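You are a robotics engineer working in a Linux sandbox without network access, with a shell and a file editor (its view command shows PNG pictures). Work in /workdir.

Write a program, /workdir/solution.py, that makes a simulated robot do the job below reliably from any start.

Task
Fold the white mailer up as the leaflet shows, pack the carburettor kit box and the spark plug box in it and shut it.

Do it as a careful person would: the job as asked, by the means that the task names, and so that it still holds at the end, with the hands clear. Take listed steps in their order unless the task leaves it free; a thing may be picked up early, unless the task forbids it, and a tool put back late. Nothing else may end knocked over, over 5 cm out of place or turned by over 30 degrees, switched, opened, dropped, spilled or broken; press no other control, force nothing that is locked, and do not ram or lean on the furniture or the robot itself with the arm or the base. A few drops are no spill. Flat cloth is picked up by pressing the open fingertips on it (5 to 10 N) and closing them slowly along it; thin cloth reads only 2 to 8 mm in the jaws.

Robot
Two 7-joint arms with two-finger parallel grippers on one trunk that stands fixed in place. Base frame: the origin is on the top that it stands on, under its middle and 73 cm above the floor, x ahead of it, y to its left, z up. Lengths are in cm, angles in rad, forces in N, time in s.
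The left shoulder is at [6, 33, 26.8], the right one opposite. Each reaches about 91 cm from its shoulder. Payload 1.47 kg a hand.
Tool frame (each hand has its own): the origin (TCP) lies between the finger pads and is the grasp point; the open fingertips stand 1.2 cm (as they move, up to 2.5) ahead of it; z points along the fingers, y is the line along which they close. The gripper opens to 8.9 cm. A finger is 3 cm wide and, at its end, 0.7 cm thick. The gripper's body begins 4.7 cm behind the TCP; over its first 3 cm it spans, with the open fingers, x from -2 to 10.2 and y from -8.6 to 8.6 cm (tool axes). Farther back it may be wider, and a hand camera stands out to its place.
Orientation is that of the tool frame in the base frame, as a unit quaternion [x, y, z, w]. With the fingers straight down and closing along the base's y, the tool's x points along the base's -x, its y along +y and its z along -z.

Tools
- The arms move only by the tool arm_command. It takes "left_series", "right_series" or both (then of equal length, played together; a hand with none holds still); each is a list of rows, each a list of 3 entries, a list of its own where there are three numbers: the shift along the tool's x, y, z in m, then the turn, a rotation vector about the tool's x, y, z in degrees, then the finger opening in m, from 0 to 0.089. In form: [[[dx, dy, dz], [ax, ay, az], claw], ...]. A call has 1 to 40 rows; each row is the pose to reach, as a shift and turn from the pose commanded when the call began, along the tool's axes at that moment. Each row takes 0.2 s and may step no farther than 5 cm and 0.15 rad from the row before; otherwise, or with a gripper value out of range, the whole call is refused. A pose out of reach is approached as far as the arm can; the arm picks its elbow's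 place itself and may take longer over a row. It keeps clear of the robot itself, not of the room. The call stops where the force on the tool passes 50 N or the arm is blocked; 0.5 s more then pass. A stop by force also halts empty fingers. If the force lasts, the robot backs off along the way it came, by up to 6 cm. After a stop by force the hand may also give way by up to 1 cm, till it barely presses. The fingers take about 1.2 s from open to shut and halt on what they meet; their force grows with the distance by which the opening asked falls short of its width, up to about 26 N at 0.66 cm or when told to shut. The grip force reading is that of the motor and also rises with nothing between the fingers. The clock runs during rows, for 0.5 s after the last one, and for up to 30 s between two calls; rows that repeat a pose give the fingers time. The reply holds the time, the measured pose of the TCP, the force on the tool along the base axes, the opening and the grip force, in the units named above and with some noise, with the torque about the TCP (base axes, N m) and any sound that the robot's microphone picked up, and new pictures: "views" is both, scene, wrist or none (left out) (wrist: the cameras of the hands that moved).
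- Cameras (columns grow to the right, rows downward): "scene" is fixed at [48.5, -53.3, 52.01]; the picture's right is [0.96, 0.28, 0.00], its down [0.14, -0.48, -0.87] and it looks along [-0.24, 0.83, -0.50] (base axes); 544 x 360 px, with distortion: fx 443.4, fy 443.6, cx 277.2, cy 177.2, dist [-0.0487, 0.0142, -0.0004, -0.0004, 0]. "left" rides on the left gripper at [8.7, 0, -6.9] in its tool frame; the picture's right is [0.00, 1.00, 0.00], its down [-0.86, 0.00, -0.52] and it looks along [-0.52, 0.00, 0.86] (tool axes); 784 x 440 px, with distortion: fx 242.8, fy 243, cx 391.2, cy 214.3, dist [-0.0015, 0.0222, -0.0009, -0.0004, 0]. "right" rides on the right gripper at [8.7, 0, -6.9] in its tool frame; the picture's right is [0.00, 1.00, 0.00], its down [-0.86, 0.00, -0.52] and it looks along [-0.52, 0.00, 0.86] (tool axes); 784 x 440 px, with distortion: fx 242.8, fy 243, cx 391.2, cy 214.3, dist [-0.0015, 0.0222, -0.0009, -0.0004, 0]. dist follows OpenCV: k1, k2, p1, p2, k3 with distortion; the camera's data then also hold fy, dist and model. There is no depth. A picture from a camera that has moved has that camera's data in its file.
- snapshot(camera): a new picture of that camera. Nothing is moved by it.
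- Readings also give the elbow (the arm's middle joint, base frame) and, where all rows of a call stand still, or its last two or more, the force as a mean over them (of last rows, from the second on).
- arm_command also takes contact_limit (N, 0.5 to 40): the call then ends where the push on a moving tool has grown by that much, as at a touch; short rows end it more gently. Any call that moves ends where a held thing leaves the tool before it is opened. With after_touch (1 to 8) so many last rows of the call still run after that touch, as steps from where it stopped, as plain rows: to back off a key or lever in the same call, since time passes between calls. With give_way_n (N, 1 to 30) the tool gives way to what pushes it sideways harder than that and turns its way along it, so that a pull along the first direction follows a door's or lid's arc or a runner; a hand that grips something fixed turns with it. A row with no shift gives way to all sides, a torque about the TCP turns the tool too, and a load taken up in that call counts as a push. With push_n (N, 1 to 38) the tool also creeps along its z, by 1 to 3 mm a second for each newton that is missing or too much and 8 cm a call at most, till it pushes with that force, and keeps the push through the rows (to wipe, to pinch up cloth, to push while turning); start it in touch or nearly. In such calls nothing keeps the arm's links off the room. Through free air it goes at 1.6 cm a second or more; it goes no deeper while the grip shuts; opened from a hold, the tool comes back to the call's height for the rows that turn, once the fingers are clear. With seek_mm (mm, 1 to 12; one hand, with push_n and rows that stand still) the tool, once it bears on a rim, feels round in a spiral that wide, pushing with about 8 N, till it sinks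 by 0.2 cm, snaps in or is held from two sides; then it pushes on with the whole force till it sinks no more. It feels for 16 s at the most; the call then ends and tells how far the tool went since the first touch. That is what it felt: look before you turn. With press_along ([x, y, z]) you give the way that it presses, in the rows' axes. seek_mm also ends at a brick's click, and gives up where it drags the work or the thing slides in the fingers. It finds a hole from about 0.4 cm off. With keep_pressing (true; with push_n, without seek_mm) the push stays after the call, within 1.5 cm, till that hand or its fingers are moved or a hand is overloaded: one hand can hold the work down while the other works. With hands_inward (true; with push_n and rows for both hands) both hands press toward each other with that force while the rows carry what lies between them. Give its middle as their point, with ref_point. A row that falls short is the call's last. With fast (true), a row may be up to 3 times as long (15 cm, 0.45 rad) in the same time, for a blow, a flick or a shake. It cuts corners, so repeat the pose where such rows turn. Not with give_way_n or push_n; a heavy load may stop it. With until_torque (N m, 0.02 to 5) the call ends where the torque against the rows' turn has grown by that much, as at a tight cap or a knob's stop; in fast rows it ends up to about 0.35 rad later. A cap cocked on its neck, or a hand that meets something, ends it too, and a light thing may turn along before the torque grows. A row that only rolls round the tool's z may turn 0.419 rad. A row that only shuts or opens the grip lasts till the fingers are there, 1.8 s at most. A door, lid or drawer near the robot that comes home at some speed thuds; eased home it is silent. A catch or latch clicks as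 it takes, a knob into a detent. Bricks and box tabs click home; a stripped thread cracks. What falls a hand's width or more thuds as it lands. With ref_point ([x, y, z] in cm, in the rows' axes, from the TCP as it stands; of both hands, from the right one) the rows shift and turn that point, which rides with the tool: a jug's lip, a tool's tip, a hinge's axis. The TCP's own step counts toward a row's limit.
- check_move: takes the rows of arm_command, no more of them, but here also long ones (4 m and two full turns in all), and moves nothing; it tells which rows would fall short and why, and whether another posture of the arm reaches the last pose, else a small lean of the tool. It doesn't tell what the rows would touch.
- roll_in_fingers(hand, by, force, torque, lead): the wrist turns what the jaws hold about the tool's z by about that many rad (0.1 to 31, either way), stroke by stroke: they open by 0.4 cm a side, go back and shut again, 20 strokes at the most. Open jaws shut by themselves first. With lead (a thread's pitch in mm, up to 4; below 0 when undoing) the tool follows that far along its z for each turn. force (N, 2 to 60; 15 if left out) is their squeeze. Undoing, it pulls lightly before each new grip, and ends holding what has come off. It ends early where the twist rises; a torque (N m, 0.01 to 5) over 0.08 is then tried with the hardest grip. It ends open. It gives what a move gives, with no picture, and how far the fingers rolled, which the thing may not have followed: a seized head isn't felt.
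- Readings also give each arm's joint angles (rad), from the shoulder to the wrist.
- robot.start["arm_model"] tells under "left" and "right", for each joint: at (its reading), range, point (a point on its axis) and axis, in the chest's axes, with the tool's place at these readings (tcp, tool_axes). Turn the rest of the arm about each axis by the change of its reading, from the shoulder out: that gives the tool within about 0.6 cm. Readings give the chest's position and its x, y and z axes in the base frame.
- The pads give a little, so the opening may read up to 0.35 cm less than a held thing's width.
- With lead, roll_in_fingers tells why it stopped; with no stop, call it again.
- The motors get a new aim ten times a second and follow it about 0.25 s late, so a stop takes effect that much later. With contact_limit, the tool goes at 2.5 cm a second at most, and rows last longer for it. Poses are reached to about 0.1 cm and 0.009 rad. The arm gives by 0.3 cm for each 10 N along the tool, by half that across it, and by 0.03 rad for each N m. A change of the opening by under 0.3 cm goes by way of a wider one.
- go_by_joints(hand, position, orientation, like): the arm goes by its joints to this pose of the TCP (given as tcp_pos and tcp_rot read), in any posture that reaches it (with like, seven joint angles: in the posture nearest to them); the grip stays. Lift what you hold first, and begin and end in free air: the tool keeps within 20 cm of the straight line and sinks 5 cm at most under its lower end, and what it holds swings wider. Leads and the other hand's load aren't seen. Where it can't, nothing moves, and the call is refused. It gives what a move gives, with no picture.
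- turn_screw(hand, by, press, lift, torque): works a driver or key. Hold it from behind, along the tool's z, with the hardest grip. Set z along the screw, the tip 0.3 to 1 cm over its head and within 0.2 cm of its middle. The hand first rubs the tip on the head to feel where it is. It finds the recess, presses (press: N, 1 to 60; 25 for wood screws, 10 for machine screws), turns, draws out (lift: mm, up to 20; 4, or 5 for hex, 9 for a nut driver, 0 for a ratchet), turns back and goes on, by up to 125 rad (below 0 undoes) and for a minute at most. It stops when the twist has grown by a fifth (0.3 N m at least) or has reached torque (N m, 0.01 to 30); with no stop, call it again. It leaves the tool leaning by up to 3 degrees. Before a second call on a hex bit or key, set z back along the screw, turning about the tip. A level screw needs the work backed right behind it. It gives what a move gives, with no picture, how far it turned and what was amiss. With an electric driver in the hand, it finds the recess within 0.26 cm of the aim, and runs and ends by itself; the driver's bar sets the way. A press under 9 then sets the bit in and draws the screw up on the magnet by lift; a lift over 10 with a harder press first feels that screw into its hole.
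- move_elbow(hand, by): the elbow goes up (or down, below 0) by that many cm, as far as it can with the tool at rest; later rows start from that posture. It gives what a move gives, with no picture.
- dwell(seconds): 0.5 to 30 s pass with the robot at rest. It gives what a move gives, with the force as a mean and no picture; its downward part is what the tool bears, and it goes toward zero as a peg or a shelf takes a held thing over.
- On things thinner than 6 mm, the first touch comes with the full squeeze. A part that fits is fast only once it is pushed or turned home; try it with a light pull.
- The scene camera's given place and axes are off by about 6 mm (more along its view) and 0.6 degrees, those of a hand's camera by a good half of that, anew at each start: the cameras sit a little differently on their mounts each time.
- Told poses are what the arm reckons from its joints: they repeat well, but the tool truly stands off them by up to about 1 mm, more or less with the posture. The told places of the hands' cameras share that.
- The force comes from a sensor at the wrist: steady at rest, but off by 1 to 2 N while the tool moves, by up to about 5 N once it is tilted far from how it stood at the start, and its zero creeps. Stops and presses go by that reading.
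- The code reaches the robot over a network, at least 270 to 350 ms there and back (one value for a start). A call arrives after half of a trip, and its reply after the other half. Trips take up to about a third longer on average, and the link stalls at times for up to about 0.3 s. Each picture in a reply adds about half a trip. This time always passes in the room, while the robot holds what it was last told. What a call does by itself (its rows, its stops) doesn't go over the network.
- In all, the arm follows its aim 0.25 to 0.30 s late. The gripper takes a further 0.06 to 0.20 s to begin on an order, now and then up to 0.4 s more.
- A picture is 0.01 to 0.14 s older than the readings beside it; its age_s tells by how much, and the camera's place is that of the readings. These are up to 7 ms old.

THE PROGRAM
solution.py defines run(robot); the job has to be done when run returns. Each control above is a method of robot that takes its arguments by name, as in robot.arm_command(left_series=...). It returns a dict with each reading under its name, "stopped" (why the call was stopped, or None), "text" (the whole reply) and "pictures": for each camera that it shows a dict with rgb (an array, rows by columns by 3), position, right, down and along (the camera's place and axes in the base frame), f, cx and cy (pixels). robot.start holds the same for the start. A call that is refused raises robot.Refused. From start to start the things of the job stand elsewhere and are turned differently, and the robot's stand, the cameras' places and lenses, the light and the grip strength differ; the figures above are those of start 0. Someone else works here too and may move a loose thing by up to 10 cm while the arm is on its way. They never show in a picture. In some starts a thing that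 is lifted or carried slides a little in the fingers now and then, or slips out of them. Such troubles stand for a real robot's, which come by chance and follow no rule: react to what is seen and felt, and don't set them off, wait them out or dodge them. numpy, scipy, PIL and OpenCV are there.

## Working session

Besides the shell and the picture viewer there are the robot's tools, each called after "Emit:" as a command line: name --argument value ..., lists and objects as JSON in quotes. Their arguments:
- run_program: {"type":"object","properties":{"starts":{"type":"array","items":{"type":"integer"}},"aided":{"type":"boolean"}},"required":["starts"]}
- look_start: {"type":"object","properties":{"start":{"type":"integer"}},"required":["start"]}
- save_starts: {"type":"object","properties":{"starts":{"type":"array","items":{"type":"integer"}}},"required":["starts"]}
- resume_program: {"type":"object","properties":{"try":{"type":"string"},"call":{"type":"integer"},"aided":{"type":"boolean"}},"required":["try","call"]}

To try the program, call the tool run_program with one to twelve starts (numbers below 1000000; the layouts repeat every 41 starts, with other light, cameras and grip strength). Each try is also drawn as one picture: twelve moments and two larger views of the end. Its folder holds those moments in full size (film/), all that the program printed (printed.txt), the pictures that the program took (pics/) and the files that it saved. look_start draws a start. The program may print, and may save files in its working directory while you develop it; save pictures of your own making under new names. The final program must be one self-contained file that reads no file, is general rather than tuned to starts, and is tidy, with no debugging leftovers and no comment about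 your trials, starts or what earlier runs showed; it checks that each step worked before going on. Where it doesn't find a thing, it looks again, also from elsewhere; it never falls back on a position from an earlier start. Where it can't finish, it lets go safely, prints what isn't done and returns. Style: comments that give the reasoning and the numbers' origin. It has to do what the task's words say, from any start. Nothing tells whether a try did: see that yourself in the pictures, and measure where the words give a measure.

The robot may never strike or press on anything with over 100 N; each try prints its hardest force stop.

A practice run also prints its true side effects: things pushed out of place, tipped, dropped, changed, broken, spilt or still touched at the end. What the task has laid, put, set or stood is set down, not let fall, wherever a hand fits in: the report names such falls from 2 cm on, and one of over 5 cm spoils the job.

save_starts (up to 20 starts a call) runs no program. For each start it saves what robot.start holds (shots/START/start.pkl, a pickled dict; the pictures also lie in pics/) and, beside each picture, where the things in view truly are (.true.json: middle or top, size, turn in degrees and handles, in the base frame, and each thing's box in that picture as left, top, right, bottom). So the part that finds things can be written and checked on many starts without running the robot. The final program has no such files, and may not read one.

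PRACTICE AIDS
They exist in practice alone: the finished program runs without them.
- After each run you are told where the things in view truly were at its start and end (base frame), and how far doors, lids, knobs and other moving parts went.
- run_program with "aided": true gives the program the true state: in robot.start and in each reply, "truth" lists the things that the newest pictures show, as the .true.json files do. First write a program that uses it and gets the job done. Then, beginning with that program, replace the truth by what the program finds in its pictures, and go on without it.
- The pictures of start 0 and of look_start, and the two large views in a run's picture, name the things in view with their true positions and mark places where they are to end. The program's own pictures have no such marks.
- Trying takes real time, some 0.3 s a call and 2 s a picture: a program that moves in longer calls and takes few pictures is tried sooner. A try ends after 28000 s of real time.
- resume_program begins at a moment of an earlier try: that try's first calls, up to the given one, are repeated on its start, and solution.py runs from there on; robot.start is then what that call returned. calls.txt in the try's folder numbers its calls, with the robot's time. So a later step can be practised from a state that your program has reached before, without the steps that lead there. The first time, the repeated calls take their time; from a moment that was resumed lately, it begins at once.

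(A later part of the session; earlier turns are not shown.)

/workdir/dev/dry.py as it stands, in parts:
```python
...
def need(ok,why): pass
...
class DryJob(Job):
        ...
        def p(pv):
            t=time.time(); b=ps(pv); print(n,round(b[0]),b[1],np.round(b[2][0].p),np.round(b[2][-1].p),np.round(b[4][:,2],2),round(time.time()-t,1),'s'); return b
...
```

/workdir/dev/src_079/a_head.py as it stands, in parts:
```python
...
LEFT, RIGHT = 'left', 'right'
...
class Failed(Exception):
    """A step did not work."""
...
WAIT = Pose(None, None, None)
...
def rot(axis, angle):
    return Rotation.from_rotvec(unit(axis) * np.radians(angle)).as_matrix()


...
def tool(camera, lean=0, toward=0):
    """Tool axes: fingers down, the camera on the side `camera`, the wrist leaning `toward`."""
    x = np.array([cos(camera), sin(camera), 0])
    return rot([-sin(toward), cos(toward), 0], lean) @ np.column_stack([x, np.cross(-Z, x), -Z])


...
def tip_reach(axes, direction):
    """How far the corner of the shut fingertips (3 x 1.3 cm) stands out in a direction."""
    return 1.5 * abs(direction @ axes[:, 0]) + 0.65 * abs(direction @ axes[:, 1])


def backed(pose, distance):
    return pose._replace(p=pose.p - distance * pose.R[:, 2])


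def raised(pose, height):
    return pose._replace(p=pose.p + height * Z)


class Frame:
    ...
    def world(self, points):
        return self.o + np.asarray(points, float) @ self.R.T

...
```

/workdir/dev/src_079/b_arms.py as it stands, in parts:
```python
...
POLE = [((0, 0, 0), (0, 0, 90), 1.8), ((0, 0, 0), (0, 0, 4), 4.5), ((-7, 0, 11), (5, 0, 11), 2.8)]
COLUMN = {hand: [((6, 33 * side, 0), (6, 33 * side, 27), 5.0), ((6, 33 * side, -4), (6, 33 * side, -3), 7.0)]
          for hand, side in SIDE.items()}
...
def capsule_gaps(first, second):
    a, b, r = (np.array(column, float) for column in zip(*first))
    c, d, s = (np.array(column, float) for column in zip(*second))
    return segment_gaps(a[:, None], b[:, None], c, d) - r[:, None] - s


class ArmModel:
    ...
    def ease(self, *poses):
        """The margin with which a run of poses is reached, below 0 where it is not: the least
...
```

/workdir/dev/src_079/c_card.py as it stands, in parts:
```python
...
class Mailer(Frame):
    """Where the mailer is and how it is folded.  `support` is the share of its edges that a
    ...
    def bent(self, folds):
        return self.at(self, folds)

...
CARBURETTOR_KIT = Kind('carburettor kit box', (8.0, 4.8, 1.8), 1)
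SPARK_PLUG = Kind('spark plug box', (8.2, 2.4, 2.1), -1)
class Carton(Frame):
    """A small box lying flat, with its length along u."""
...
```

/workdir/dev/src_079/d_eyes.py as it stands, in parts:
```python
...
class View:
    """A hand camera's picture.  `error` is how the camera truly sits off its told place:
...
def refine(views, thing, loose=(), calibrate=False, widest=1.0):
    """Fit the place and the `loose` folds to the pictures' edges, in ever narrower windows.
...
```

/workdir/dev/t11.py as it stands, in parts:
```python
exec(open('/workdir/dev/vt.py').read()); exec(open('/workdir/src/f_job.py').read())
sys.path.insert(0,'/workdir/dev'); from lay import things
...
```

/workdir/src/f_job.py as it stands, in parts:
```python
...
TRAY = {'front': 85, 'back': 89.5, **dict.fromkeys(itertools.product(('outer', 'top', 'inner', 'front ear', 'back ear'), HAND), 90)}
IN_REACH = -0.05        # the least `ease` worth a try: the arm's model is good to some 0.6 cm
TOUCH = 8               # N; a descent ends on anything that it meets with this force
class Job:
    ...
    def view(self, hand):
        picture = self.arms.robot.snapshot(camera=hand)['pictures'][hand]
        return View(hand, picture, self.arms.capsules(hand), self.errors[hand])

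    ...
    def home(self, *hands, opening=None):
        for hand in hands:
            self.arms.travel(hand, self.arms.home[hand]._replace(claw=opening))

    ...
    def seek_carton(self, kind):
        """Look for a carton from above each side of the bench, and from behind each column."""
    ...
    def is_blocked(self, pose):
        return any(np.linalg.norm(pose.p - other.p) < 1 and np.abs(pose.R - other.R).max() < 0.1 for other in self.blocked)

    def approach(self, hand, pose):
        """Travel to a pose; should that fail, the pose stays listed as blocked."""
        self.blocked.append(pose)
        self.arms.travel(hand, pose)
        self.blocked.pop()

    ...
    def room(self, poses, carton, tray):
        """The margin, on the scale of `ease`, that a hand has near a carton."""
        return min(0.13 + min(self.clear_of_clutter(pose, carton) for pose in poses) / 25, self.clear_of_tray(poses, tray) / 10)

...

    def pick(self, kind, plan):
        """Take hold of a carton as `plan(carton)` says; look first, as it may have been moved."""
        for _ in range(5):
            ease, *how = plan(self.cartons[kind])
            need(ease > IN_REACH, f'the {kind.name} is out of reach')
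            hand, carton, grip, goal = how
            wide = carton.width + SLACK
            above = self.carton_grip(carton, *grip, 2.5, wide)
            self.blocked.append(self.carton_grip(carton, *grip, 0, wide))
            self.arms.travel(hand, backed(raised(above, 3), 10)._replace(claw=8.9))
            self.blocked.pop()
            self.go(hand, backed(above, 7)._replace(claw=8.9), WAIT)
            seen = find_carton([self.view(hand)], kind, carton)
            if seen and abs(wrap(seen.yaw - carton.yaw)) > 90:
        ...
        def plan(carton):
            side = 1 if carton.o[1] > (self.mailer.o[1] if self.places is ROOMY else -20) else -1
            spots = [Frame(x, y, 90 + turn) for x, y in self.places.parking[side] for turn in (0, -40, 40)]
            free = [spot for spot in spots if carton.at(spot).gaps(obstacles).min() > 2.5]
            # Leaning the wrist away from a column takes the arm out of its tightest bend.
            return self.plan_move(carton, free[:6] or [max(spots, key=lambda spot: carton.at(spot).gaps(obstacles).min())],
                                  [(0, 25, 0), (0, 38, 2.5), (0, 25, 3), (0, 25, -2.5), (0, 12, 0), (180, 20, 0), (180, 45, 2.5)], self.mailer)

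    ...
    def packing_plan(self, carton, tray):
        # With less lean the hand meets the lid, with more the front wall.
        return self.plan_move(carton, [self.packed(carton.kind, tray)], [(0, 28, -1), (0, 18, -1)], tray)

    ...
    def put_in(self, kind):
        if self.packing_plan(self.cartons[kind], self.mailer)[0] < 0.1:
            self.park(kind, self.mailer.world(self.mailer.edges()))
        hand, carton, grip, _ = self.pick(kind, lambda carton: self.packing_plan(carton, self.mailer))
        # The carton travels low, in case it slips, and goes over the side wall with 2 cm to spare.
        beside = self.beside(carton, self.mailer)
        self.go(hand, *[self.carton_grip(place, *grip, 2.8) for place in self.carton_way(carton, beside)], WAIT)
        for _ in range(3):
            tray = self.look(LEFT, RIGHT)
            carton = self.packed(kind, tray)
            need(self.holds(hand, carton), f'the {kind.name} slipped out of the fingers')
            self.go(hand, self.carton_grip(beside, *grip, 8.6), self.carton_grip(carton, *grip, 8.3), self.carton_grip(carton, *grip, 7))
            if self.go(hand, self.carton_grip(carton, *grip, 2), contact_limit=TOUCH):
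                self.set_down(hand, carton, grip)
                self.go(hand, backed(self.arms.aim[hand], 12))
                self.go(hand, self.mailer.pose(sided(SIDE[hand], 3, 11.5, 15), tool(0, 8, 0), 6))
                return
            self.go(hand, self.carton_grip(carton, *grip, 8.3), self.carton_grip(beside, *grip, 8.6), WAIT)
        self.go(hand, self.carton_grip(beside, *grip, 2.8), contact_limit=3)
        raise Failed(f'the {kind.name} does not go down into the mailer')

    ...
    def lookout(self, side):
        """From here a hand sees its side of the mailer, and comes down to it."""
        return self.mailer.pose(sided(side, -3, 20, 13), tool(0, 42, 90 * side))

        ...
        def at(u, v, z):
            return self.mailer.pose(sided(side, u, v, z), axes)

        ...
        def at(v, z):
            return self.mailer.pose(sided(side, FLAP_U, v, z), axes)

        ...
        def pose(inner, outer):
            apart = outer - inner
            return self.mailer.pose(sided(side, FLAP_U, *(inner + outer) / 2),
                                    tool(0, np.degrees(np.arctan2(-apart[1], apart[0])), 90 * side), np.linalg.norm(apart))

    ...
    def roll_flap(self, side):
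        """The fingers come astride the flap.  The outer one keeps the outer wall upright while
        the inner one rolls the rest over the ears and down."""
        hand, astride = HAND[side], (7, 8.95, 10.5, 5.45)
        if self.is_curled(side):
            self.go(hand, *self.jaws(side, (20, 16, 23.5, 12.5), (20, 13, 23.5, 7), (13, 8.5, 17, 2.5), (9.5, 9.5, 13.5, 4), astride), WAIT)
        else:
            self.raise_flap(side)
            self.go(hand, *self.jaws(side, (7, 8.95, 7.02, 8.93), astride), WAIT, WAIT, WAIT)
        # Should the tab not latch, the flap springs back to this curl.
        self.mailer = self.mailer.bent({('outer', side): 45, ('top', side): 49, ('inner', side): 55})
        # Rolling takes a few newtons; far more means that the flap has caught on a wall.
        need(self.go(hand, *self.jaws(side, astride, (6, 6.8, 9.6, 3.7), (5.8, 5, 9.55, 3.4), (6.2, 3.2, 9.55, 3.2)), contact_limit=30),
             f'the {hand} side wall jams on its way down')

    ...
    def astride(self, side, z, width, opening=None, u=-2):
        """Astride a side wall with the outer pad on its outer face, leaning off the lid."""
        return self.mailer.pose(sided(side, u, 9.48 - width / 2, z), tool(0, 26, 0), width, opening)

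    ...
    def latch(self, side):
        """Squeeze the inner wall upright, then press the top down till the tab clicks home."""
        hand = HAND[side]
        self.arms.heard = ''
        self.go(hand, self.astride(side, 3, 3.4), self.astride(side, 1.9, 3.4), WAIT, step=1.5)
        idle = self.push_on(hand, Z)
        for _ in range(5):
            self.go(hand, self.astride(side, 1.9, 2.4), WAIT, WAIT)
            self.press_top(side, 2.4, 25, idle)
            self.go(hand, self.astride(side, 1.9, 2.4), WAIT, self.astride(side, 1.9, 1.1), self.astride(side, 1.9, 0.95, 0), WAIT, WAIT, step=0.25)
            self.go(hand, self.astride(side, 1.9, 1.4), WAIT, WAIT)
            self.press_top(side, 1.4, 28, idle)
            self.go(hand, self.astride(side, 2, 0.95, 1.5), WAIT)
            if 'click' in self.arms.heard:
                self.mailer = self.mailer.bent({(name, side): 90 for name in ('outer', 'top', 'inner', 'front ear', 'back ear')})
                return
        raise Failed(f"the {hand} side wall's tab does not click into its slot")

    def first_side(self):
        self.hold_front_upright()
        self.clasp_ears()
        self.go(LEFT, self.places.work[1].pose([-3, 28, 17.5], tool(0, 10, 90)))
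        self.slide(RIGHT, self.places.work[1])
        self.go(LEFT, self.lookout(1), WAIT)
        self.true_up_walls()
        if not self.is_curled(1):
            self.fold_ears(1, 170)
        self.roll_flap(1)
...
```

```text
truly, parts that move: white mailer left front ear turns from 90 (shut) to 0 (open) degrees: -0 at the start, -0 to 168.8 on the way, 89.4 at the end; white mailer left inner wall turns from 90 (shut) to 0 (open) degrees: -0 at the start, -0 to 103 on the way, 89.2 at the end; white mailer left wall top turns from 90 (shut) to 0 (open) degrees: -0 at the start, -0 to 98.3 on the way, 90.2 at the end; white mailer left outer wall turns from 90 (shut) to 0 (open) degrees: -0 at the start, -2.7 to 90.6 on the way, 89.5 at the end; white mailer left back ear turns from 90 (shut) to 0 (open) degrees: 0 at the start, -3.4 to 169 on the way, 89.4 at the end; white mailer front wall turns from 90 (shut) to 0 (open) degrees: 0 at the start, -24.1 to 112.3 on the way, 83.7 at the end; white mailer back wall turns from 90 (shut) to 0 (open) degrees: -0 at the start, -0.1 to 139.8 on the way, 85.6 at the end; white mailer left lid wing turns from 90 (shut) to 0 (open) degrees: 0 at the start, 0 to 0.6 on the way, 0.2 at the end
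Trouble: the right side wall's tab does not click into its slot.
Trouble: the right side wall's tab does not click into its slot.
Trouble: the right side wall's tab does not click into its slot.
Trouble: the right side wall's tab does not click into its slot.
Trouble: the right side wall's tab does not click into its slot.
Trouble: the right side wall's tab does not click into its slot.
Trouble: the right side wall's tab does not click into its slot.
Not done: fold the second side wall; pack the two boxes; bend the tuck; shut the lid with its wings and tuck inside.

start 118: the program ran to its end; ended at 725 s after 327 calls; force stops 0; side effects: none; picture: runs/080_start118/film.png
truly, at the start (base frame, cm): white mailer middle [29.7, 3.6, 0.2], turned 105.0 degrees; carburettor kit box middle [13.6, 23.1, 0.9], turned 115.0 degrees; white mailer inside top [29.3, 3.5, 0.3], turned 105.0 degrees; spark plug box middle [16.3, -26.2, 1.1], turned -64.0 degrees; white mailer left inner wall middle [34.7, -15.1, 0.2], turned to -0.0 degrees (shut 90.0, open 0.0); white mailer left front ear middle [40.5, -5.2, 0.2], turned to -0.0 degrees (shut 90.0, open 0.0); white mailer left wall top middle [33.8, -11.9, 0.2], turned to -0.0 degrees (shut 90.0, open 0.0); white mailer left outer wall middle [32.9, -8.5, 0.2], turned to -0.0 degrees (shut 90.0, open 0.0); white mailer right front ear middle [34.8, 16.6, 0.2], turned to -0.0 degrees (shut 90.0, open 0.0); white mailer right outer wall middle [26.5, 15.7, 0.2], turned to -0.0 degrees (shut 90.0, open 0.0); white mailer right wall top middle [25.7, 19.1, 0.2], turned to -0.0 degrees (shut 90.0, open 0.0); white mailer front wall middle [37.7, 5.7, 0.2], turned to 0.0 degrees (shut 90.0, open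 0.0); white mailer right inner wall middle [24.8, 22.3, 0.2], turned to -0.0 degrees (shut 90.0, open 0.0); white mailer left back ear middle [24.7, -9.4, 0.2], turned to 0.0 degrees (shut 90.0, open 0.0); white mailer right back ear middle [19.0, 12.4, 0.2], turned to 0.0 degrees (shut 90.0, open 0.0); white mailer back wall middle [21.7, 1.5, 0.2], turned to -0.0 degrees (shut 90.0, open 0.0)
truly, at the end (base frame, cm): white mailer left wall top middle [27.3, -12.2, 6.4], turned to 92.1 degrees (shut 90.0, open 0.0); white mailer left outer wall middle [27.3, -12.6, 3.3], turned to 89.6 degrees (shut 90.0, open 0.0); white mailer left front ear middle [30.5, -12.1, 3.4], turned to 89.4 degrees (shut 90.0, open 0.0); white mailer left lid wing middle [27.1, -11.5, 3.9], turned to 88.9 degrees (shut 90.0, open 0.0); white mailer left inner wall middle [27.3, -11.9, 3.4], turned to 87.4 degrees (shut 90.0, open 0.0); white mailer right wall top middle [26.7, 5.8, 6.5], turned to 90.3 degrees (shut 90.0, open 0.0); white mailer right outer wall middle [26.7, 6.1, 3.3], turned to 89.6 degrees (shut 90.0, open 0.0); white mailer right front ear middle [29.9, 5.9, 3.4], turned to 89.4 degrees (shut 90.0, open 0.0); white mailer right inner wall middle [26.7, 5.4, 3.4], turned to 89.0 degrees (shut 90.0, open 0.0); white mailer right lid wing middle [26.6, 5.0, 3.9], turned to 89.0 degrees (shut 90.0, open 0.0); white mailer lid middle [27.0, -3.2, 6.2], turned to 91.4 degrees (shut 90.0, open 0.0); white mailer tuck flap middle [31.9, -3.1, 3.2], turned to 88.0 degrees (shut 90.0, open 0.0); white mailer front wall middle [32.5, -3.1, 3.3], turned to 84.1 degrees (shut 90.0, open 0.0); white mailer back wall middle [21.9, -3.4, 3.3], turned to 91.2 degrees (shut 90.0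, open 0.0); washing basket middle [2.5, 58.0, 4.3], turned 90.0 degrees; blue t-shirt middle [1.7, 60.3, 4.8], its own corners (two of the hem, then the upper outer ends) [[-7.7, 59.4, 0.8], [2.8, 62.2, 0.6], [-6.3, 47.4, 1.6], [-5.2, 66.2, 0.5]], the middle of its top edge [12.7, 57.0, 0.9], 12% lying open
truly, parts that move: white mailer left inner wall turns from 90 (shut) to 0 (open) degrees: -0 at the start, -0 to 109.5 on the way, 87.4 at the end; white mailer left front ear turns from 90 (shut) to 0 (open) degrees: -0 at the start, -0 to 168.5 on the way, 89.4 at the end; white mailer left wall top turns from 90 (shut) to 0 (open) degrees: -0 at the start, -0 to 95.1 on the way, 92.1 at the end; white mailer left outer wall turns from 90 (shut) to 0 (open) degrees: -0 at the start, -2.5 to 90.6 on the way, 89.6 at the end; white mailer right front ear turns from 90 (shut) to 0 (open) degrees: -0 at the start, -0 to 159 on the way, 89.4 at the end; white mailer right outer wall turns from 90 (shut) to 0 (open) degrees: -0 at the start, -0 to 90.4 on the way, 89.6 at the end; white mailer right wall top turns from 90 (shut) to 0 (open) degrees: -0 at the start, -0 to 99.2 on the way, 90.3 at the end; white mailer front wall turns from 90 (shut) to 0 (open) degrees: 0 at the start, -23.3 to 112.1 on the way, 84.1 at the end
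Trouble: what was held slipped out of the fingers.
The mailer is folded, packed and shut.
```

```bash
cd /workdir; grep -n -i "click" runs/080_start107/calls.txt | head; sed -n '150,260p' runs/080_start107/calls.txt | awk '{printf "%s %s %s | ", $1,$2,substr($4,1,4)}'; echo; sed -n '18,62p' runs/080_start87/calls.txt | awk '{printf "%s %s %s | ", $1,$2,substr($4,1,4)}'; echo; ls runs/080_start107/pics | grep png | tr '\n' ' '; cat dev/h.py | head -70
```

```text
150 362.9 dwel | 151 366.1 arm_ | 152 368.1 arm_ | 153 369.1 arm_ | 154 370.2 arm_ | 155 371.7 arm_ | 156 375.1 arm_ | 157 377.6 arm_ | 158 381.0 arm_ | 159 383.1 arm_ | 160 385.3 arm_ | 161 387.6 arm_ | 162 389.5 arm_ | 163 391.3 arm_ | 164 395.4 arm_ | 165 396.9 arm_ | 166 399.2 arm_ | 167 401.1 arm_ | 168 402.9 arm_ | 169 404.3 arm_ | 170 405.9 arm_ | 171 408.2 arm_ | 172 410.1 arm_ | 173 411.9 arm_ | 174 415.9 arm_ | 175 417.4 arm_ | 176 419.8 arm_ | 177 421.7 arm_ | 178 423.5 arm_ | 179 424.8 arm_ | 180 426.3 arm_ | 181 428.6 arm_ | 182 430.6 arm_ | 183 432.3 arm_ | 184 436.5 arm_ | 185 438.0 arm_ | 186 440.3 arm_ | 187 442.2 arm_ | 188 443.9 arm_ | 189 445.2 arm_ | 190 446.7 arm_ | 191 449.0 arm_ | 192 450.9 arm_ | 193 452.6 arm_ | 194 456.6 arm_ | 195 458.2 arm_ | 196 460.6 arm_ | 197 462.5 arm_ | 198 464.2 arm_ | 199 465.5 arm_ | 200 467.0 arm_ | 201 469.3 arm_ | 202 471.2 arm_ | 203 472.9 arm_ | 204 476.9 arm_ | 205 478.5 arm_ | 206 480.7 arm_ | 207 482.7 arm_ | 208 484.4 arm_ | 209 485.7 arm_ | 210 488.4 arm_ | 211 489.7 arm_ | 212 492.4 arm_ | 213 493.7 arm_ | 214 495.8 go_b | 215 497.9 arm_ | 216 500.2 go_b | 217 502.1 arm_ | 218 502.5 snap | 219 503.1 snap | 220 534.9 arm_ | 221 535.3 snap | 222 535.8 snap | 223 538.4 arm_ | 224 541.6 arm_ | 225 544.1 arm_ | 226 545.2 arm_ | 227 547.8 arm_ | 228 548.2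 snap | 229 548.7 snap | 230 557.1 arm_ | 231 561.3 arm_ | 232 563.4 arm_ | 233 564.9 arm_ | 234 567.2 arm_ | 235 569.2 arm_ | 236 571.0 arm_ | 237 575.1 arm_ | 238 576.7 arm_ | 239 579.0 arm_ | 240 580.9 arm_ | 241 582.6 arm_ | 242 584.0 arm_ | 243 585.6 arm_ | 244 587.9 arm_ | 245 589.8 arm_ | 246 591.5 arm_ | 247 595.7 arm_ | 248 597.2 arm_ | 249 599.5 arm_ | 250 601.6 arm_ | 251 603.5 arm_ | 252 604.8 arm_ | 253 606.3 arm_ | 254 608.6 arm_ | 255 610.5 arm_ | 256 612.2 arm_ | 257 616.6 arm_ | 258 618.1 arm_ | 259 620.4 arm_ | 260 622.3 arm_ | 
18 39.7 arm_ | 19 40.1 snap | 20 43.9 go_b | 21 60.9 go_b | 22 62.4 arm_ | 23 62.8 snap | 24 65.4 arm_ | 25 70.2 arm_ | 26 72.0 arm_ | 27 73.9 arm_ | 28 75.5 arm_ | 29 77.3 go_b | 30 79.2 arm_ | 31 80.3 go_b | 32 80.7 snap | 33 82.4 go_b | 34 83.6 go_b | 35 83.9 snap | 36 85.7 go_b | 37 87.7 go_b | 38 88.8 go_b | 39 89.2 snap | 40 89.8 snap | 41 109.0 go_b | 42 110.2 go_b | 43 110.6 snap | 44 111.2 snap | 45 131.7 go_b | 46 132.8 go_b | 47 133.2 snap | 48 133.8 snap | 49 153.6 go_b | 50 154.8 go_b | 51 155.2 snap | 52 155.8 snap | 53 173.9 go_b | 54 175.1 go_b | 55 175.4 snap | 56 176.0 snap | 57 196.5 go_b | 58 197.7 go_b | 59 198.0 snap | 60 198.6 snap | 61 218.8 go_b | 62 220.0 go_b | 
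000_left.png 000_right.png 000_scene.png 006_left.png 007_right.png 009_left.png 012_left.png 015_left.png 019_right.png 021_right.png 024_right.png 029_right.png 056_left.png 057_right.png 080_right.png 081_left.png 106_right.png 107_left.png 109_left.png 110_right.png 118_right.png 119_left.png 128_right.png 129_left.png 137_left.png 138_right.png 179_right.png 180_left.png 257_left.png 258_right.png 261_left.png 262_right.png 268_right.png 269_left.png 335_left.png 336_right.png 339_left.png 340_right.png 346_right.png 347_left.png 412_left.png 413_right.png 416_left.png 417_right.png 423_right.png 424_left.png 488_left.png 489_right.png 492_left.png 493_right.png 499_right.png 500_left.png 564_left.png 565_right.png 567_left.png 568_right.png 575_right.png 576_left.png 640_left.png 641_right.png 643_left.png 644_right.png 650_right.png 651_left.png # ---- dev harness
import pickle,sys,base64
NAMES={'front':'front wall','back':'back wall','lid':'lid','tuck':'tuck flap'}
for _s,_n in((1,'right'),(-1,'left')):
    for _k,_v in(('front ear','front ear'),('back ear','back ear'),('wing','lid wing'),('outer','outer wall'),('top','wall top'),('inner','inner wall')): NAMES[_k,_s]=_n+' '+_v
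def short(k): return k if isinstance(k,str) else ''.join(w[0] for w in k[0].split())+'+-'[k[1]<0]
def truth(r): return {t['name'].replace('white mailer','').strip() or 'base':t for t in r.get('truth',[])}
class Spy:
    def __init__(s,robot): s.r=robot; s.start=robot.start; s.Refused=robot.Refused; s.n=CALL0; s.T={}; s.log=open('log.txt','w'); s.last=robot.start
    def __getattr__(s,name):
        def f(**k):
            fr=sys._getframe(1); chain=[]
            while fr and len(chain)<2:
                if fr.f_code.co_name not in('dtogether','both','go','together','by_joints','travel','<listcomp>','f','view','dview','dlook','look'): chain.append(f'{fr.f_code.co_name}:{fr.f_lineno}')
                fr=fr.f_back
            s.n+=1
            try: r=getattr(s.r,name)(**k)
            except s.Refused as e: s.n-=1; print('REFUSED',chain,str(e)[:100]); raise
            s.last=r
            if name=='snapshot': s.T.update(truth(r)); return r
            hs=[h for h in SIDE if h+'_series' in k or k.get('hand')==h]
            note=[l[:150] for l in r['text'].split('\n') if 'allow a turn' not in l and not l.startswith(('left_','right_','chest','t:','truth','picture')) and l.strip()]
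            line=f"{s.n} {r['t']} {' '.join(chain)} "+' '.join(f"{h[0]}{r[h+'_tcp_pos']} F{r[h+'_contact_force']} w{r[h+'_opening']} q4={r[h+'_joint angles'][3]} q7={r[h+'_joint angles'][6]} el{np.round(r[h+'_elbow']).tolist()}" for h in hs)+f' {note}'
            print(line,file=s.log,flush=True)
            if (r['stopped'] and 'as much as was asked' not in r['stopped'] and 'held thing' not in r['stopped']) or 'lean' in r['text'].replace('lean of','') or 'thud' in r['text']: print('!',s.n,chain,[x[:110] for x in note if 'allow a turn' not in x and 'so far' not in x])
            return r
        return f
DATA=[]; PEND=[]
_view,_look,_together=Job.view,Job.look,Arms.together
def dview(j,hand):
    v=_view(j,hand); R=j.arms.robot
    PEND.append(dict(hand=hand,pic={k:(cv2.imencode('.png',x)[1] if k=='rgb' else x) for k,x in v.picture.items()},reading={k:x for k,x in j.arms.reading.items() if k not in('pictures','truth')},truth=truth(R.last),err=j.errors[hand].copy(),call=R.n,where=sys._getframe(1).f_code.co_name))
    DATA.append(PEND[-1]); return v
def report(j,tag,loose=()):
    T=j.arms.robot.T; M=j.mailer; out=f'{j.arms.robot.n} {tag} sup {M.support:.2f}'
    if 'base' in T:
        t=T['base']; d=M.R.T@(M.o-[*t['centre'][:2],0]); out+=f" at {t['centre'][:2]} {t['yaw']:.0f} err u{d[0]:.2f} v{d[1]:.2f} y{wrap(M.yaw-t['yaw']):.1f}"+(f" TILT {t['tilt']}" if t['tilt']>1 else '')
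        for k,n in NAMES.items():
            if n in T and (k in loose or abs(M.folds.get(k,0)-T[n]['now'])>3): out+=f" {short(k)}={M.folds.get(k,0):.0f}/{T[n]['now']:.0f}"
    else: out+=f' at {np.round(M.o[:2],1)} {M.yaw:.0f} '+' '.join(f'{short(k)}={M.folds.get(k,0):.0f}' for k in loose)
    print(out,file=j.arms.robot.log)
    bad='base' in T and (np.abs(d[:2]).max()>.35 or abs(wrap(M.yaw-T['base']['yaw']))>1.5 or any(abs(M.folds.get(k,0)-T[NAMES[k]]['now'])>4 for k in loose if isinstance(k,str) and NAMES[k] in T))
    if VERBOSE or bad or M.support<.5 or 'LOST' in tag: print(out)
def dlook(j,*hands,loose=(),**k):
    PEND.clear(); j.arms.robot.T={}; exp=j.mailer; tag=sys._getframe(1).f_code.co_name; err=None
    try: _look(j,*hands,loose=loose,**k)
    except Failed as e: err=e
    for d in PEND: d.update(tag=tag,look=PEND[0]['call'],loose=loose,expected=(*exp.o[:2],exp.yaw,exp.folds))
    report(j,tag+(' LOST' if err else ''),loose); T=j.arms.robot.T
    if RESCUE and 'base' in T:
        t=T['base']; G=Mailer(*t['centre'][:2],t['yaw'],{**exp.folds,**{k:T[NAMES[k]]['now'] for k in loose if NAMES[k] in T}})
        if err or not j.mailer.near(G,.4,1.6) or any(abs(G.folds.get(k,0)-j.mailer.folds.get(k,0))>3.5 for k in loose if isinstance(k,str)): print('   RESCUED'); j.mailer=G; err=None
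    if err: raise err
    return j.mailer
def dtogether(a,ways,*x,**k):
    ok=_together(a,ways,*x,**k)
    if not ok and not a.reading['stopped']: print('! SHORT',a.robot.n,list(ways))
    return ok
_withdraw=Job.withdraw
def dwithdraw(j): print('  withdraw at call',j.arms.robot.n); _withdraw(j)
Job.withdraw=dwithdraw
Job.view,Job.look,Arms.together=dview,dlook,dtogether
def pack_state(j): return dict(cramped=j.places is CRAMPED,err=j.errors,M=(*j.mailer.o[:2],j.mailer.yaw,j.mailer.folds),C={k.name:(*c.o[:2],c.yaw) for k,c in j.cartons.items()},aim={h:tuple(p) for h,p in j.arms.aim.items()},model=j.arms.robot.start['arm_model'],call=j.arms.robot.n)
def run(robot):
    if STATE: S=pickle.loads(base64.b64decode(STATE)); robot.start.setdefault('arm_model',S['model'])
    j=Job(Spy(robot)); states={}
    if STATE:
        j.places=CRAMPED if S.get('cramped') else ROOMY; S.get('cramped') and j.arms.mind_wall(-50.3); j.errors=S['err']; j.mailer=Mailer(*S['M']); j.arms.aim={h:Pose(*p) for h,p in S['aim'].items()}
        j.cartons={k:Carton(*S['C'][k.name],k) for k in(CARBURETTOR_KIT,SPARK_PLUG)}
    try:
```

```bash
cd /workdir; grep -l "click" runs/0[67]*/log.txt | tail -5; grep -h "click" runs/07*/log.txt | awk '{print $3,$4}' | sed 's/:[0-9]*//2' | sort | uniq -c | sort -rn | head -20; sed -n 1,100p src/c_card.py
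```

```text
runs/076_start23/log.txt
runs/076_start25/log.txt
runs/076_start31/log.txt
runs/076_start36/log.txt
runs/076_start38/log.txt
     18 press_top:1492 latch
      6 press_top:1474 latch
# ---------------------------------------------------------------- the things' shapes

# Measured on the flat blank.  The card is 0.3 thick and folds about its middle.
CARD = 0.15                                 # half the thickness
HALF_DEPTH, HALF_WIDTH, HEIGHT = 5.15, 9.3, 6.3
LID_DEPTH, WING_HINGE, EAR_HINGE = 9.95, 8.2, 8.95

Panel = namedtuple('Panel', 'parent outline')       # the outline begins with the hinge


def make_panels():
    def strip(near, far, half):
        return [(near, -half), (near, half), (far, half), (far, -half)]

    panels = {'floor': Panel(None, strip(-HALF_DEPTH, HALF_DEPTH, HALF_WIDTH)),
              'front': Panel('floor', strip(HALF_DEPTH, 11.45, EAR_HINGE)),
              'back': Panel('floor', strip(-HALF_DEPTH, -11.45, EAR_HINGE)),
              'lid': Panel('back', strip(-11.45, -21.4, WING_HINGE)),
              'tuck': Panel('lid', [(-21.4, -7.75), (-21.4, 7.75), (-25.2, 7.75), (-26.55, 7.15), (-27.1, 5.8),
                                    (-27.1, -5.8), (-26.55, -7.15), (-25.2, -7.75)])}
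    ear = [(11.3, EAR_HINGE), (5.5, EAR_HINGE), (5.5, 13.75), (9.6, 13.75), (11.15, 11.25)]
    one_side = {'front ear': ('front', ear),
                'back ear': ('back', [(-u, v) for u, v in ear]),
                'wing': ('lid', [(-20.8, WING_HINGE), (-11.7, WING_HINGE), (-12.15, 10.05), (-13.55, 12),
                                 (-16.05, 13.6), (-18.9, 13.6)]),
                'outer': ('floor', [(u, v) for v, u in strip(HALF_WIDTH, 15.6, 5.27)]),
                'top': ('outer', [(u, v) for v, u in strip(15.6, 16.25, 4.9)]),
                'inner': ('top', [(u, v) for v, u in strip(16.25, 22.45, 4.77)])}
    for side in HAND:
        for name, (parent, outline) in one_side.items():
            panels[name, side] = Panel(parent if parent in panels else (parent, side), [(u, side * v) for u, v in outline])
    return {name: Panel(parent, np.array([(u, v, CARD) for u, v in outline])) for name, (parent, outline) in panels.items()}


PANELS = make_panels()


def inward_normals(outline):
    normals = np.cross(Z, np.roll(outline, -1, 0) - outline)
    normals /= np.linalg.norm(normals, axis=1)[:, None]
    return normals * np.sign((outline.mean(0) - outline[0]) @ normals[0])


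def folded(folds):
    """Each panel's turn and shift in the mailer's frame, for fold angles by panel name."""
    placed = {'floor': (np.eye(3), np.zeros(3))}
    for name, (parent, outline) in list(PANELS.items())[1:]:
        turn, shift = placed[parent]
        if folds.get(name):
            bend = rot(np.cross(inward_normals(outline)[0], Z), folds[name])
            turn, shift = turn @ bend, turn @ (outline[0] - bend @ outline[0]) + shift
        placed[name] = turn, shift
    return tuple(np.array(column) for column in zip(*placed.values()))


def make_edges():
    """Points every 0.4 cm on the flat blank's cut edges and creases: the panel's number, the
    place, the direction into the panel, and for a crease the number of the panel beyond."""
    names, rows = list(PANELS), []
    hinges = np.array([panel.outline[:2] for panel in list(PANELS.values())[1:]])
    for number, (parent, outline) in enumerate(PANELS.values()):
        for corner, (a, b, inward) in enumerate(zip(outline, np.roll(outline, -1, 0), inward_normals(outline))):
            count = int(np.linalg.norm(b - a) / 0.4)
            for point in a + (b - a) * (np.arange(count)[:, None] + 0.5) / count:
                if parent and corner == 0:
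                    rows.append((number, point, inward, names.index(parent)))
                elif segment_gaps(point, point, hinges[:, 0], hinges[:, 1]).min() > 0.1:
                    in_notch = point[0] > 11.4 and abs(point[1]) < 1.1
                    rows += [] if in_notch else [(number, point, inward, -1)]
    return tuple(np.array(column) for column in zip(*rows))


EDGE_PANEL, EDGE_POINT, EDGE_INWARD, EDGE_BEYOND = make_edges()


def turned(turns, vectors):
    return np.einsum('nij,nj->ni', turns, vectors)


class Mailer(Frame):
    """Where the mailer is and how it is folded.  `support` is the share of its edges that a
    picture showed where they should be."""

    def __init__(self, x, y, yaw, folds):
        super().__init__(x, y, yaw)
        self.folds, self.support = dict(folds), 0.0

    def at(self, frame, folds=()):
        return Mailer(*frame.o[:2], frame.yaw, {**self.folds, **dict(folds)})

    def changed(self, change, loose=()):
        return self.at(Frame(*self.o[:2] + change[:2], self.yaw + change[2]),
                       {name: self.folds.get(name, 0) + by for name, by in zip(loose, change[3:])})

    def panel(self, name):
        """The turn and shift that take a panel from the flat blank to its place in this frame."""
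        turns, shifts = folded(self.folds)
        number = list(PANELS).index(name)
        return turns[number], shifts[number]
```

```bash
cd /workdir; python - <<'E'
s=open('src/f_job.py').read()
def sub(a,b):
    global s
    assert s.count(a)==1,(s.count(a),a); s=s.replace(a,b)
sub("    def pick(self, kind, plan):", '''    def nudges(self, carton, hand):
        """The ways in which shut fingertips can push a carton clear of a column: for each the
        poses, and how far from the robot's body the carton then lies."""
        half, body = np.array(carton.kind.size) / 2, np.array([COLUMN[hand][0][0], POLE[0][0]], float)
        for facing, offset, length in itertools.product((0, 90, 180, 270), (0, 1, -1), (8, 4)):
            outward, across = rot(Z, facing) @ X, rot(Z, facing) @ Y
            end = carton.world(-length * outward)
            gain = np.linalg.norm(end - body, axis=1).min() - np.linalg.norm(carton.o - body, axis=1).min()
            if gain < 0.1 * length or end[0] < 4 or (abs(end[1]) > 43 and end[0] < 19):
                continue
            for lean, toward, camera in itertools.product((25, 42), range(-120, 121, 40), (90, 270)):
                axes = tool(facing + camera, lean, toward - carton.yaw + 90)
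                # Off the middle, a corner of the fingertips just catches the carton's corner.
                tips = (abs(half @ outward) + tip_reach(axes, outward)) * outward + (0.5 + tip_reach(axes, Z)) * Z \\
                    + offset * (abs(half @ across) + tip_reach(axes, across) - 0.9) * across
                poses = [carton.pose(tips + ahead * outward, axes) for ahead in (1, -length / 2, -length)]
                yield [raised(backed(poses[0], 8), 6), *poses], gain / (1 + 2 * abs(offset))

    def nudge(self, carton):
        """Where no finger fits between a carton and a column, push the carton out along the bench."""
        hand, best = LEFT if carton.o[1] > 0 else RIGHT, (2 * IN_REACH,)
        for poses, gain in self.nudges(carton, hand):
            bonus = gain / 200
            near_body = (capsule_gaps(sum(map(hand_capsules, poses), []), COLUMN[hand]).min() - 3) / 10
            if min(near_body, 0.05) + bonus > best[0] and not self.is_blocked(poses[0]):
                worth = min(0.05, self.room(poses, carton, self.mailer), self.arms.model[hand].ease(*poses)) + bonus
                best = max(best, (worth, *poses), key=lambda way: way[0])
        need(len(best) > 1, f'the {carton.kind.name} is out of reach')
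        _, high, low, *push = best
        self.approach(hand, high)
        if not self.go(hand, raised(low, 3), low, WAIT, *push, WAIT, step=2, contact_limit=TOUCH):
            self.blocked.append(high)
        self.go(hand, raised(backed(self.arms.aim[hand], 8), 6))
        self.home(hand, opening=8.9)

    def pick(self, kind, plan):''')
sub('''        for _ in range(5):
            ease, *how = plan(self.cartons[kind])
            need(ease > IN_REACH, f'the {kind.name} is out of reach')
''','''        for _ in range(7):
            ease, *how = plan(self.cartons[kind])
            if ease < IN_REACH:
                need(not packing, f'the {kind.name} lies badly to be packed')
                self.nudge(self.cartons[kind])
                self.cartons[kind] = self.seek_carton(kind)
                continue
''')
sub("    def pick(self, kind, plan):","    def pick(self, kind, plan, packing=False):")
sub("self.pick(kind, lambda carton: self.packing_plan(carton, self.mailer))","self.pick(kind, lambda carton: self.packing_plan(carton, self.mailer), packing=True)")
sub('''        self.arms.heard = ''
        self.go(hand, self.astride(side, 3, 3.4)''','''        self.go(hand, self.astride(side, 3, 3.4)''')
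sub('''        # Rolling takes a few newtons;''','''        self.arms.heard = ''
        # Rolling takes a few newtons;''')
sub('''            if 'click' in self.arms.heard:
                self.mailer = self.mailer.bent({(name, side): 90 for name in ('outer', 'top', 'inner', 'front ear', 'back ear')})
                return
        raise Failed(f"the {hand} side wall's tab does not click into its slot")
''','''            if 'click' in self.arms.heard:
                break
        rolled = self.mailer.bent({(name, side): 90 for name in ('outer', 'top', 'inner', 'front ear', 'back ear')})
        if 'click' not in self.arms.heard:
            # A click may be missed; but once let go, only a latched wall stays up.
            wide = self.astride(side, 2.2, 0.95, 4)
            self.go(hand, wide, WAIT, WAIT, backed(wide, 11), self.lookout(side)._replace(claw=4), WAIT)
            views = [self.view(hand)]
            up, curled = (refine(views, state, widest=0.4).support for state in (rolled, self.mailer))
            need(up > max(0.45, curled + 0.1), f"the {hand} side wall's tab does not latch in its slot")
            self.go(hand, backed(wide, 11), backed(wide, 5.5))
            need(self.go(hand, wide, contact_limit=TOUCH), 'a finger ran into the side wall')
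        self.mailer = rolled
''')
open('src/f_job.py','w').write(s)
E
cat > dev/x3.py <<'E'
import json,cv2,time
exec(open('/workdir/dev/dry.py').read().split("if __name__")[0])
for M,c in ((Mailer(27.7,17.8,76,{}),Carton(13.4,-26,231,SPARK_PLUG)),(Mailer(26.8,2.5,100,{}),Carton(11.9,32.4,-24,CARBURETTOR_KIT))):
    j=DryJob(M); j.home(LEFT,RIGHT,opening=8.9); t=time.time()
    def go(hand,*p,**k):
        print(hand,[np.round(x.p+x.R[:,2]*2.5,1).tolist() for x in p if x.p is not None],np.round(p[0].R[:,2],2) if p[0].R is not None else '', round(j.arms.model[hand].ease(*[x._replace(claw=0) for x in p if x.p is not None]),2)); return True
    j.go=go
    try: j.nudge(c)
    except Failed as e: print(e)
    print(time.time()-t)
E
python dev/x3.py; grep -l "not click" runs/*/printed.txt | tail; sed -n 70,100p dev/h.py
```

```text
right [[9.9, -21.1, 4.1], [9.9, -21.1, 1.1], [13.8, -24.2, 1.1], [16.9, -26.7, 1.1]] [-0.32 -0.27 -0.91] 0.1
right [[15.1, -16.7, 27.6]] [-0.32 -0.27 -0.91] 0.8
0.5583109855651855
runs/057_start31/printed.txt
runs/080_start107/printed.txt
    try:
        names=[s[1].__name__ for s in STAGES]
        for _,stage,loose in STAGES[names.index(FIRST):names.index(LAST)+1]:
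            name=stage.__name__
            if j.mailer: states[name]=pickle.loads(pickle.dumps(pack_state(j)))
            print('==',name,j.arms.robot.n,j.arms.reading['t'],file=j.arms.robot.log)
            if not attempt(j,stage,loose): print('FAILED in',name,j.arms.robot.n); return
            if name=='survey':
                report(j,name); T=j.arms.robot.T
                for k,c in j.cartons.items():
                    if k.name in T and np.abs(c.o[:2]-T[k.name]['centre'][:2]).max()>.7: print('carton off',k.name,c.o[:2]-T[k.name]['centre'][:2])
        print('ALL DONE',j.arms.reading['t'])
    finally: pickle.dump(states,open('states.pkl','wb')); pickle.dump(DATA,open('data.pkl','wb'))
Traceback (most recent call last):
  File "/workdir/dev/x3.py", line 8, in <module>
    try: j.nudge(c)
         ~~~~~~~^^^
  File "<string>", line 1027, in nudge
ValueError: not enough values to unpack (expected at least 3, got 1)
```

```bash
cd /workdir; cat > dev/x4.py <<'E'
import json,cv2,time
exec(open('/workdir/dev/dry.py').read().split("if __name__")[0])
for M,c,h in ((Mailer(27.7,17.8,76,{}),Carton(13.4,-26,231,SPARK_PLUG),RIGHT),(Mailer(26.8,2.5,100,{}),Carton(11.9,32.4,-24,CARBURETTOR_KIT),LEFT)):
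    j=DryJob(M); j.home(LEFT,RIGHT,opening=8.9); t=time.time(); R=[]
    for poses,gain in j.nudges(c,h):
        nb=(capsule_gaps(sum(map(hand_capsules, poses), []), COLUMN[h]).min() - 3) / 10
        if nb>-.2: R.append((round(min(.05,nb,j.arms.model[h].ease(*poses))+gain/200,3),round(nb,2),round(gain,1),[np.round(x.p+x.R[:,2]*2.5,1).tolist() for x in poses[1:]],np.round(poses[0].R[:,2],2).tolist()))
    R.sort(reverse=True)
    for r in R[:7]: print(*r)
    print(len(R),time.time()-t)
E
python dev/x4.py
cat > dev/x5.py <<'E'
import json,cv2,time,pickle
exec(open('/workdir/dev/dry.py').read().split("if __name__")[0])
def load(run,f):
    p=json.load(open(f'/workdir/runs/{run}/pics/{f}.json')); p['rgb']=cv2.imread(f'/workdir/runs/{run}/pics/{f}.png')[...,::-1].copy()
    for k in ('position','right','down','along'): p[k]=np.array(p[k])
    return View(f.split('_')[1],p,POLE+COLUMN[LEFT]+COLUMN[RIGHT],np.zeros(6))
up=Mailer(26.6,1,112,TRAY); cu=up.bent({('outer',-1):45,('top',-1):49,('inner',-1):55})
for f in ('268_right','346_right','423_right','179_right'):
    v=[load('080_start107',f)]; a=refine(v,up)
    print(f,[round(float(refine(v,s.at(a),widest=.4).support),2) for s in (up,cu,up.bent({('outer',-1):0,('top',-1):0,('inner',-1):0}))])
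E
python dev/x5.py; cat runs/057_start31/printed.txt | tail -12; grep -l "curl" runs/*/printed.txt | head; ls runs/057_start31
```

```text
0.056 0.16 1.2 [[9.8, -21.1, 1.5], [13.7, -24.3, 1.5], [16.8, -26.8, 1.5]] [-0.12, -0.66, -0.74]
0.056 0.16 1.2 [[9.8, -21.2, 1.5], [13.6, -24.4, 1.5], [16.8, -26.9, 1.5]] [-0.51, -0.43, -0.74]
0.056 0.15 1.2 [[9.9, -21.0, 1.4], [13.8, -24.1, 1.4], [16.9, -26.6, 1.4]] [-0.67, 0.0, -0.74]
0.056 0.14 1.2 [[9.9, -21.1, 1.1], [13.8, -24.2, 1.1], [16.9, -26.7, 1.1]] [-0.32, -0.27, -0.91]
0.056 0.13 1.2 [[10.0, -21.0, 1.1], [13.9, -24.2, 1.1], [17.0, -26.7, 1.1]] [-0.07, -0.42, -0.91]
0.056 0.05 1.2 [[9.8, -21.1, 1.5], [13.7, -24.3, 1.5], [16.8, -26.8, 1.5]] [-0.12, -0.66, -0.74]
0.053 0.17 0.6 [[18.9, -28.5, 1.5], [15.1, -25.4, 1.5], [12.0, -22.9, 1.5]] [-0.12, -0.66, -0.74]
143 6.184929609298706
-0.101 -0.1 0.8 [[16.7, 36.6, 1.5], [14.6, 32.0, 1.5], [13.0, 28.4, 1.5]] [-0.51, 0.43, -0.74]
-0.103 -0.11 1.8 [[12.0, 26.0, 1.5], [14.0, 30.6, 1.5], [15.7, 34.2, 1.5]] [-0.67, 0.0, -0.74]
-0.114 -0.12 1.8 [[12.0, 26.1, 1.5], [14.0, 30.7, 1.5], [15.6, 34.3, 1.5]] [-0.51, 0.43, -0.74]
-0.119 -0.12 0.8 [[16.7, 36.6, 1.5], [14.7, 32.0, 1.5], [13.0, 28.3, 1.5]] [-0.67, 0.0, -0.74]
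-0.119 -0.12 0.7 [[12.0, 26.1, 1.5], [13.2, 28.8, 1.5], [14.0, 30.7, 1.5]] [-0.51, 0.43, -0.74]
-0.123 -0.13 0.7 [[12.0, 26.0, 1.5], [13.2, 28.8, 1.5], [14.0, 30.6, 1.5]] [-0.67, 0.0, -0.74]
-0.131 -0.14 0.8 [[16.9, 36.5, 1.4], [14.9, 31.9, 1.4], [13.3, 28.2, 1.4]] [-0.12, 0.66, -0.74]
28 1.3381640911102295
268_right [0.44, 0.37, 0.32]
346_right [0.43, 0.39, 0.35]
423_right [0.43, 0.37, 0.33]
179_right [0.39, 0.37, 0.47]
! 138 ['dtogether:1420', 'raise_flap:1178'] ["left joints allow a turn about the tool's z of: [3.491, -2.443]", 'the left forearm leant on something, up to 42 N', 'hardest press of base, trunk or arm so far: 42 N', 'stops so far: 5, the hardest at 58 N', 'stopped in row 2 (left hand): the arm was blocked (forearm on something outside); the commanded pose is now the measured one']
! 139 ['dtogether:1420', 'raise_flap:1179'] ["right joints allow a turn about the tool's z of: [5.061, -2.269]", 'the left forearm leant on something, up to 18 N', 'hardest press of base, trunk or arm so far: 42 N', 'stops so far: 5, the hardest at 58 N']
! 140 ['dtogether:1420', 'raise_flap:1180'] ["left joints allow a turn about the tool's z of: [3.491, -2.443]", 'the left forearm leant on something, up to 45 N', 'hardest press of base, trunk or arm so far: 44 N', 'stops so far: 6, the hardest at 58 N', 'stopped in row 2 (left hand): the arm was blocked (forearm on something outside); the commanded pose is now the measured one']
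! 141 ['dtogether:1420', 'raise_flap:1181'] ["left joints allow a turn about the tool's z of: [3.491, -2.443]", "right joints allow a turn about the tool's z of: [5.061, -2.269]", 'the left forearm leant on something, up to 45 N', 'hardest press of base, trunk or arm so far: 44 N', 'stops so far: 7, the hardest at 58 N', 'stopped in row 2 (left hand): the arm was blocked (forearm on something outside); the commanded pose is now the measured one']
! 142 ['dtogether:1420', 'raise_flap:1182'] ["left joints allow a turn about the tool's z of: [3.142, -2.443]", 'the left forearm leant on something, up to 48 N', 'hardest press of base, trunk or arm so far: 47 N', 'stops so far: 8, the hardest at 58 N', 'stopped in row 2 (left hand): the arm was blocked (forearm on something outside); the commanded pose is now the measured one']
! 143 ['dtogether:1420', 'roll_flap:1198'] ['left hand out of reach, approached as far as the arm can: row 1 (row 1: joint 2, 4 at its end (1 is at the shoulder); short by 2.2 cm and 0.035 rad)', "left joints allow a turn about the tool's z of: [3.142, -2.269]", 'the left forearm leant on something, up to 51 N', 'hardest press of base, trunk or arm so far: 51 N', 'stops so far: 9, the hardest at 58 N', 'stopped in row 1 (left hand): the arm was blocked (forearm on something outside); the commanded pose is now the measured one']
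! 144 ['dtogether:1420', 'latch:1219'] ["left joints allow a turn about the tool's z of: [3.142, -2.269]", 'the left forearm leant on something, up to 53 N', 'hardest press of base, trunk or arm so far: 52 N', 'stops so far: 10, the hardest at 58 N', 'stopped in row 2 (left hand): the arm was blocked (forearm on something outside); the commanded pose is now the measured one']
! 145 ['dtogether:1420', 'latch:1222'] ["left joints allow a turn about the tool's z of: [3.142, -2.269]", 'the left forearm leant on something, up to 49 N', 'hardest press of base, trunk or arm so far: 52 N', 'stops so far: 11, the hardest at 58 N', 'stopped in row 2 (left hand): the arm was blocked (forearm on something outside); the commanded pose is now the measured one']
! 146 ['dtogether:1420', 'press_top:1209'] ["left joints allow a turn about the tool's z of: [4.538, -2.793]", 'the left forearm leant on something, up to 22 N', 'hardest press of base, trunk or arm so far: 52 N', 'stops so far: 11, the hardest at 58 N']
! 150 ['dtogether:1420', 'latch:1224'] ["left joints allow a turn about the tool's z of: [4.887, -2.443]", 'hardest press of base, trunk or arm so far: 52 N', 'stops so far: 11, the hardest at 58 N', 'stopped in row 7 (left hand): the held thing left the tool; the commanded pose is now the measured one']
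! 171 ['dtogether:1420', 'latch:1224'] ["left joints allow a turn about the tool's z of: [4.887, -2.443]", 'hardest press of base, trunk or arm so far: 52 N', 'stops so far: 11, the hardest at 58 N', 'stopped in row 7 (left hand): the held thing left the tool; the commanded pose is now the measured one']
FAILED in first_side 177 the left side wall's tab does not click into its slot
calls.txt
data.pkl
film
film.png
log.txt
pics
printed.txt
solution.py
states.pkl
```

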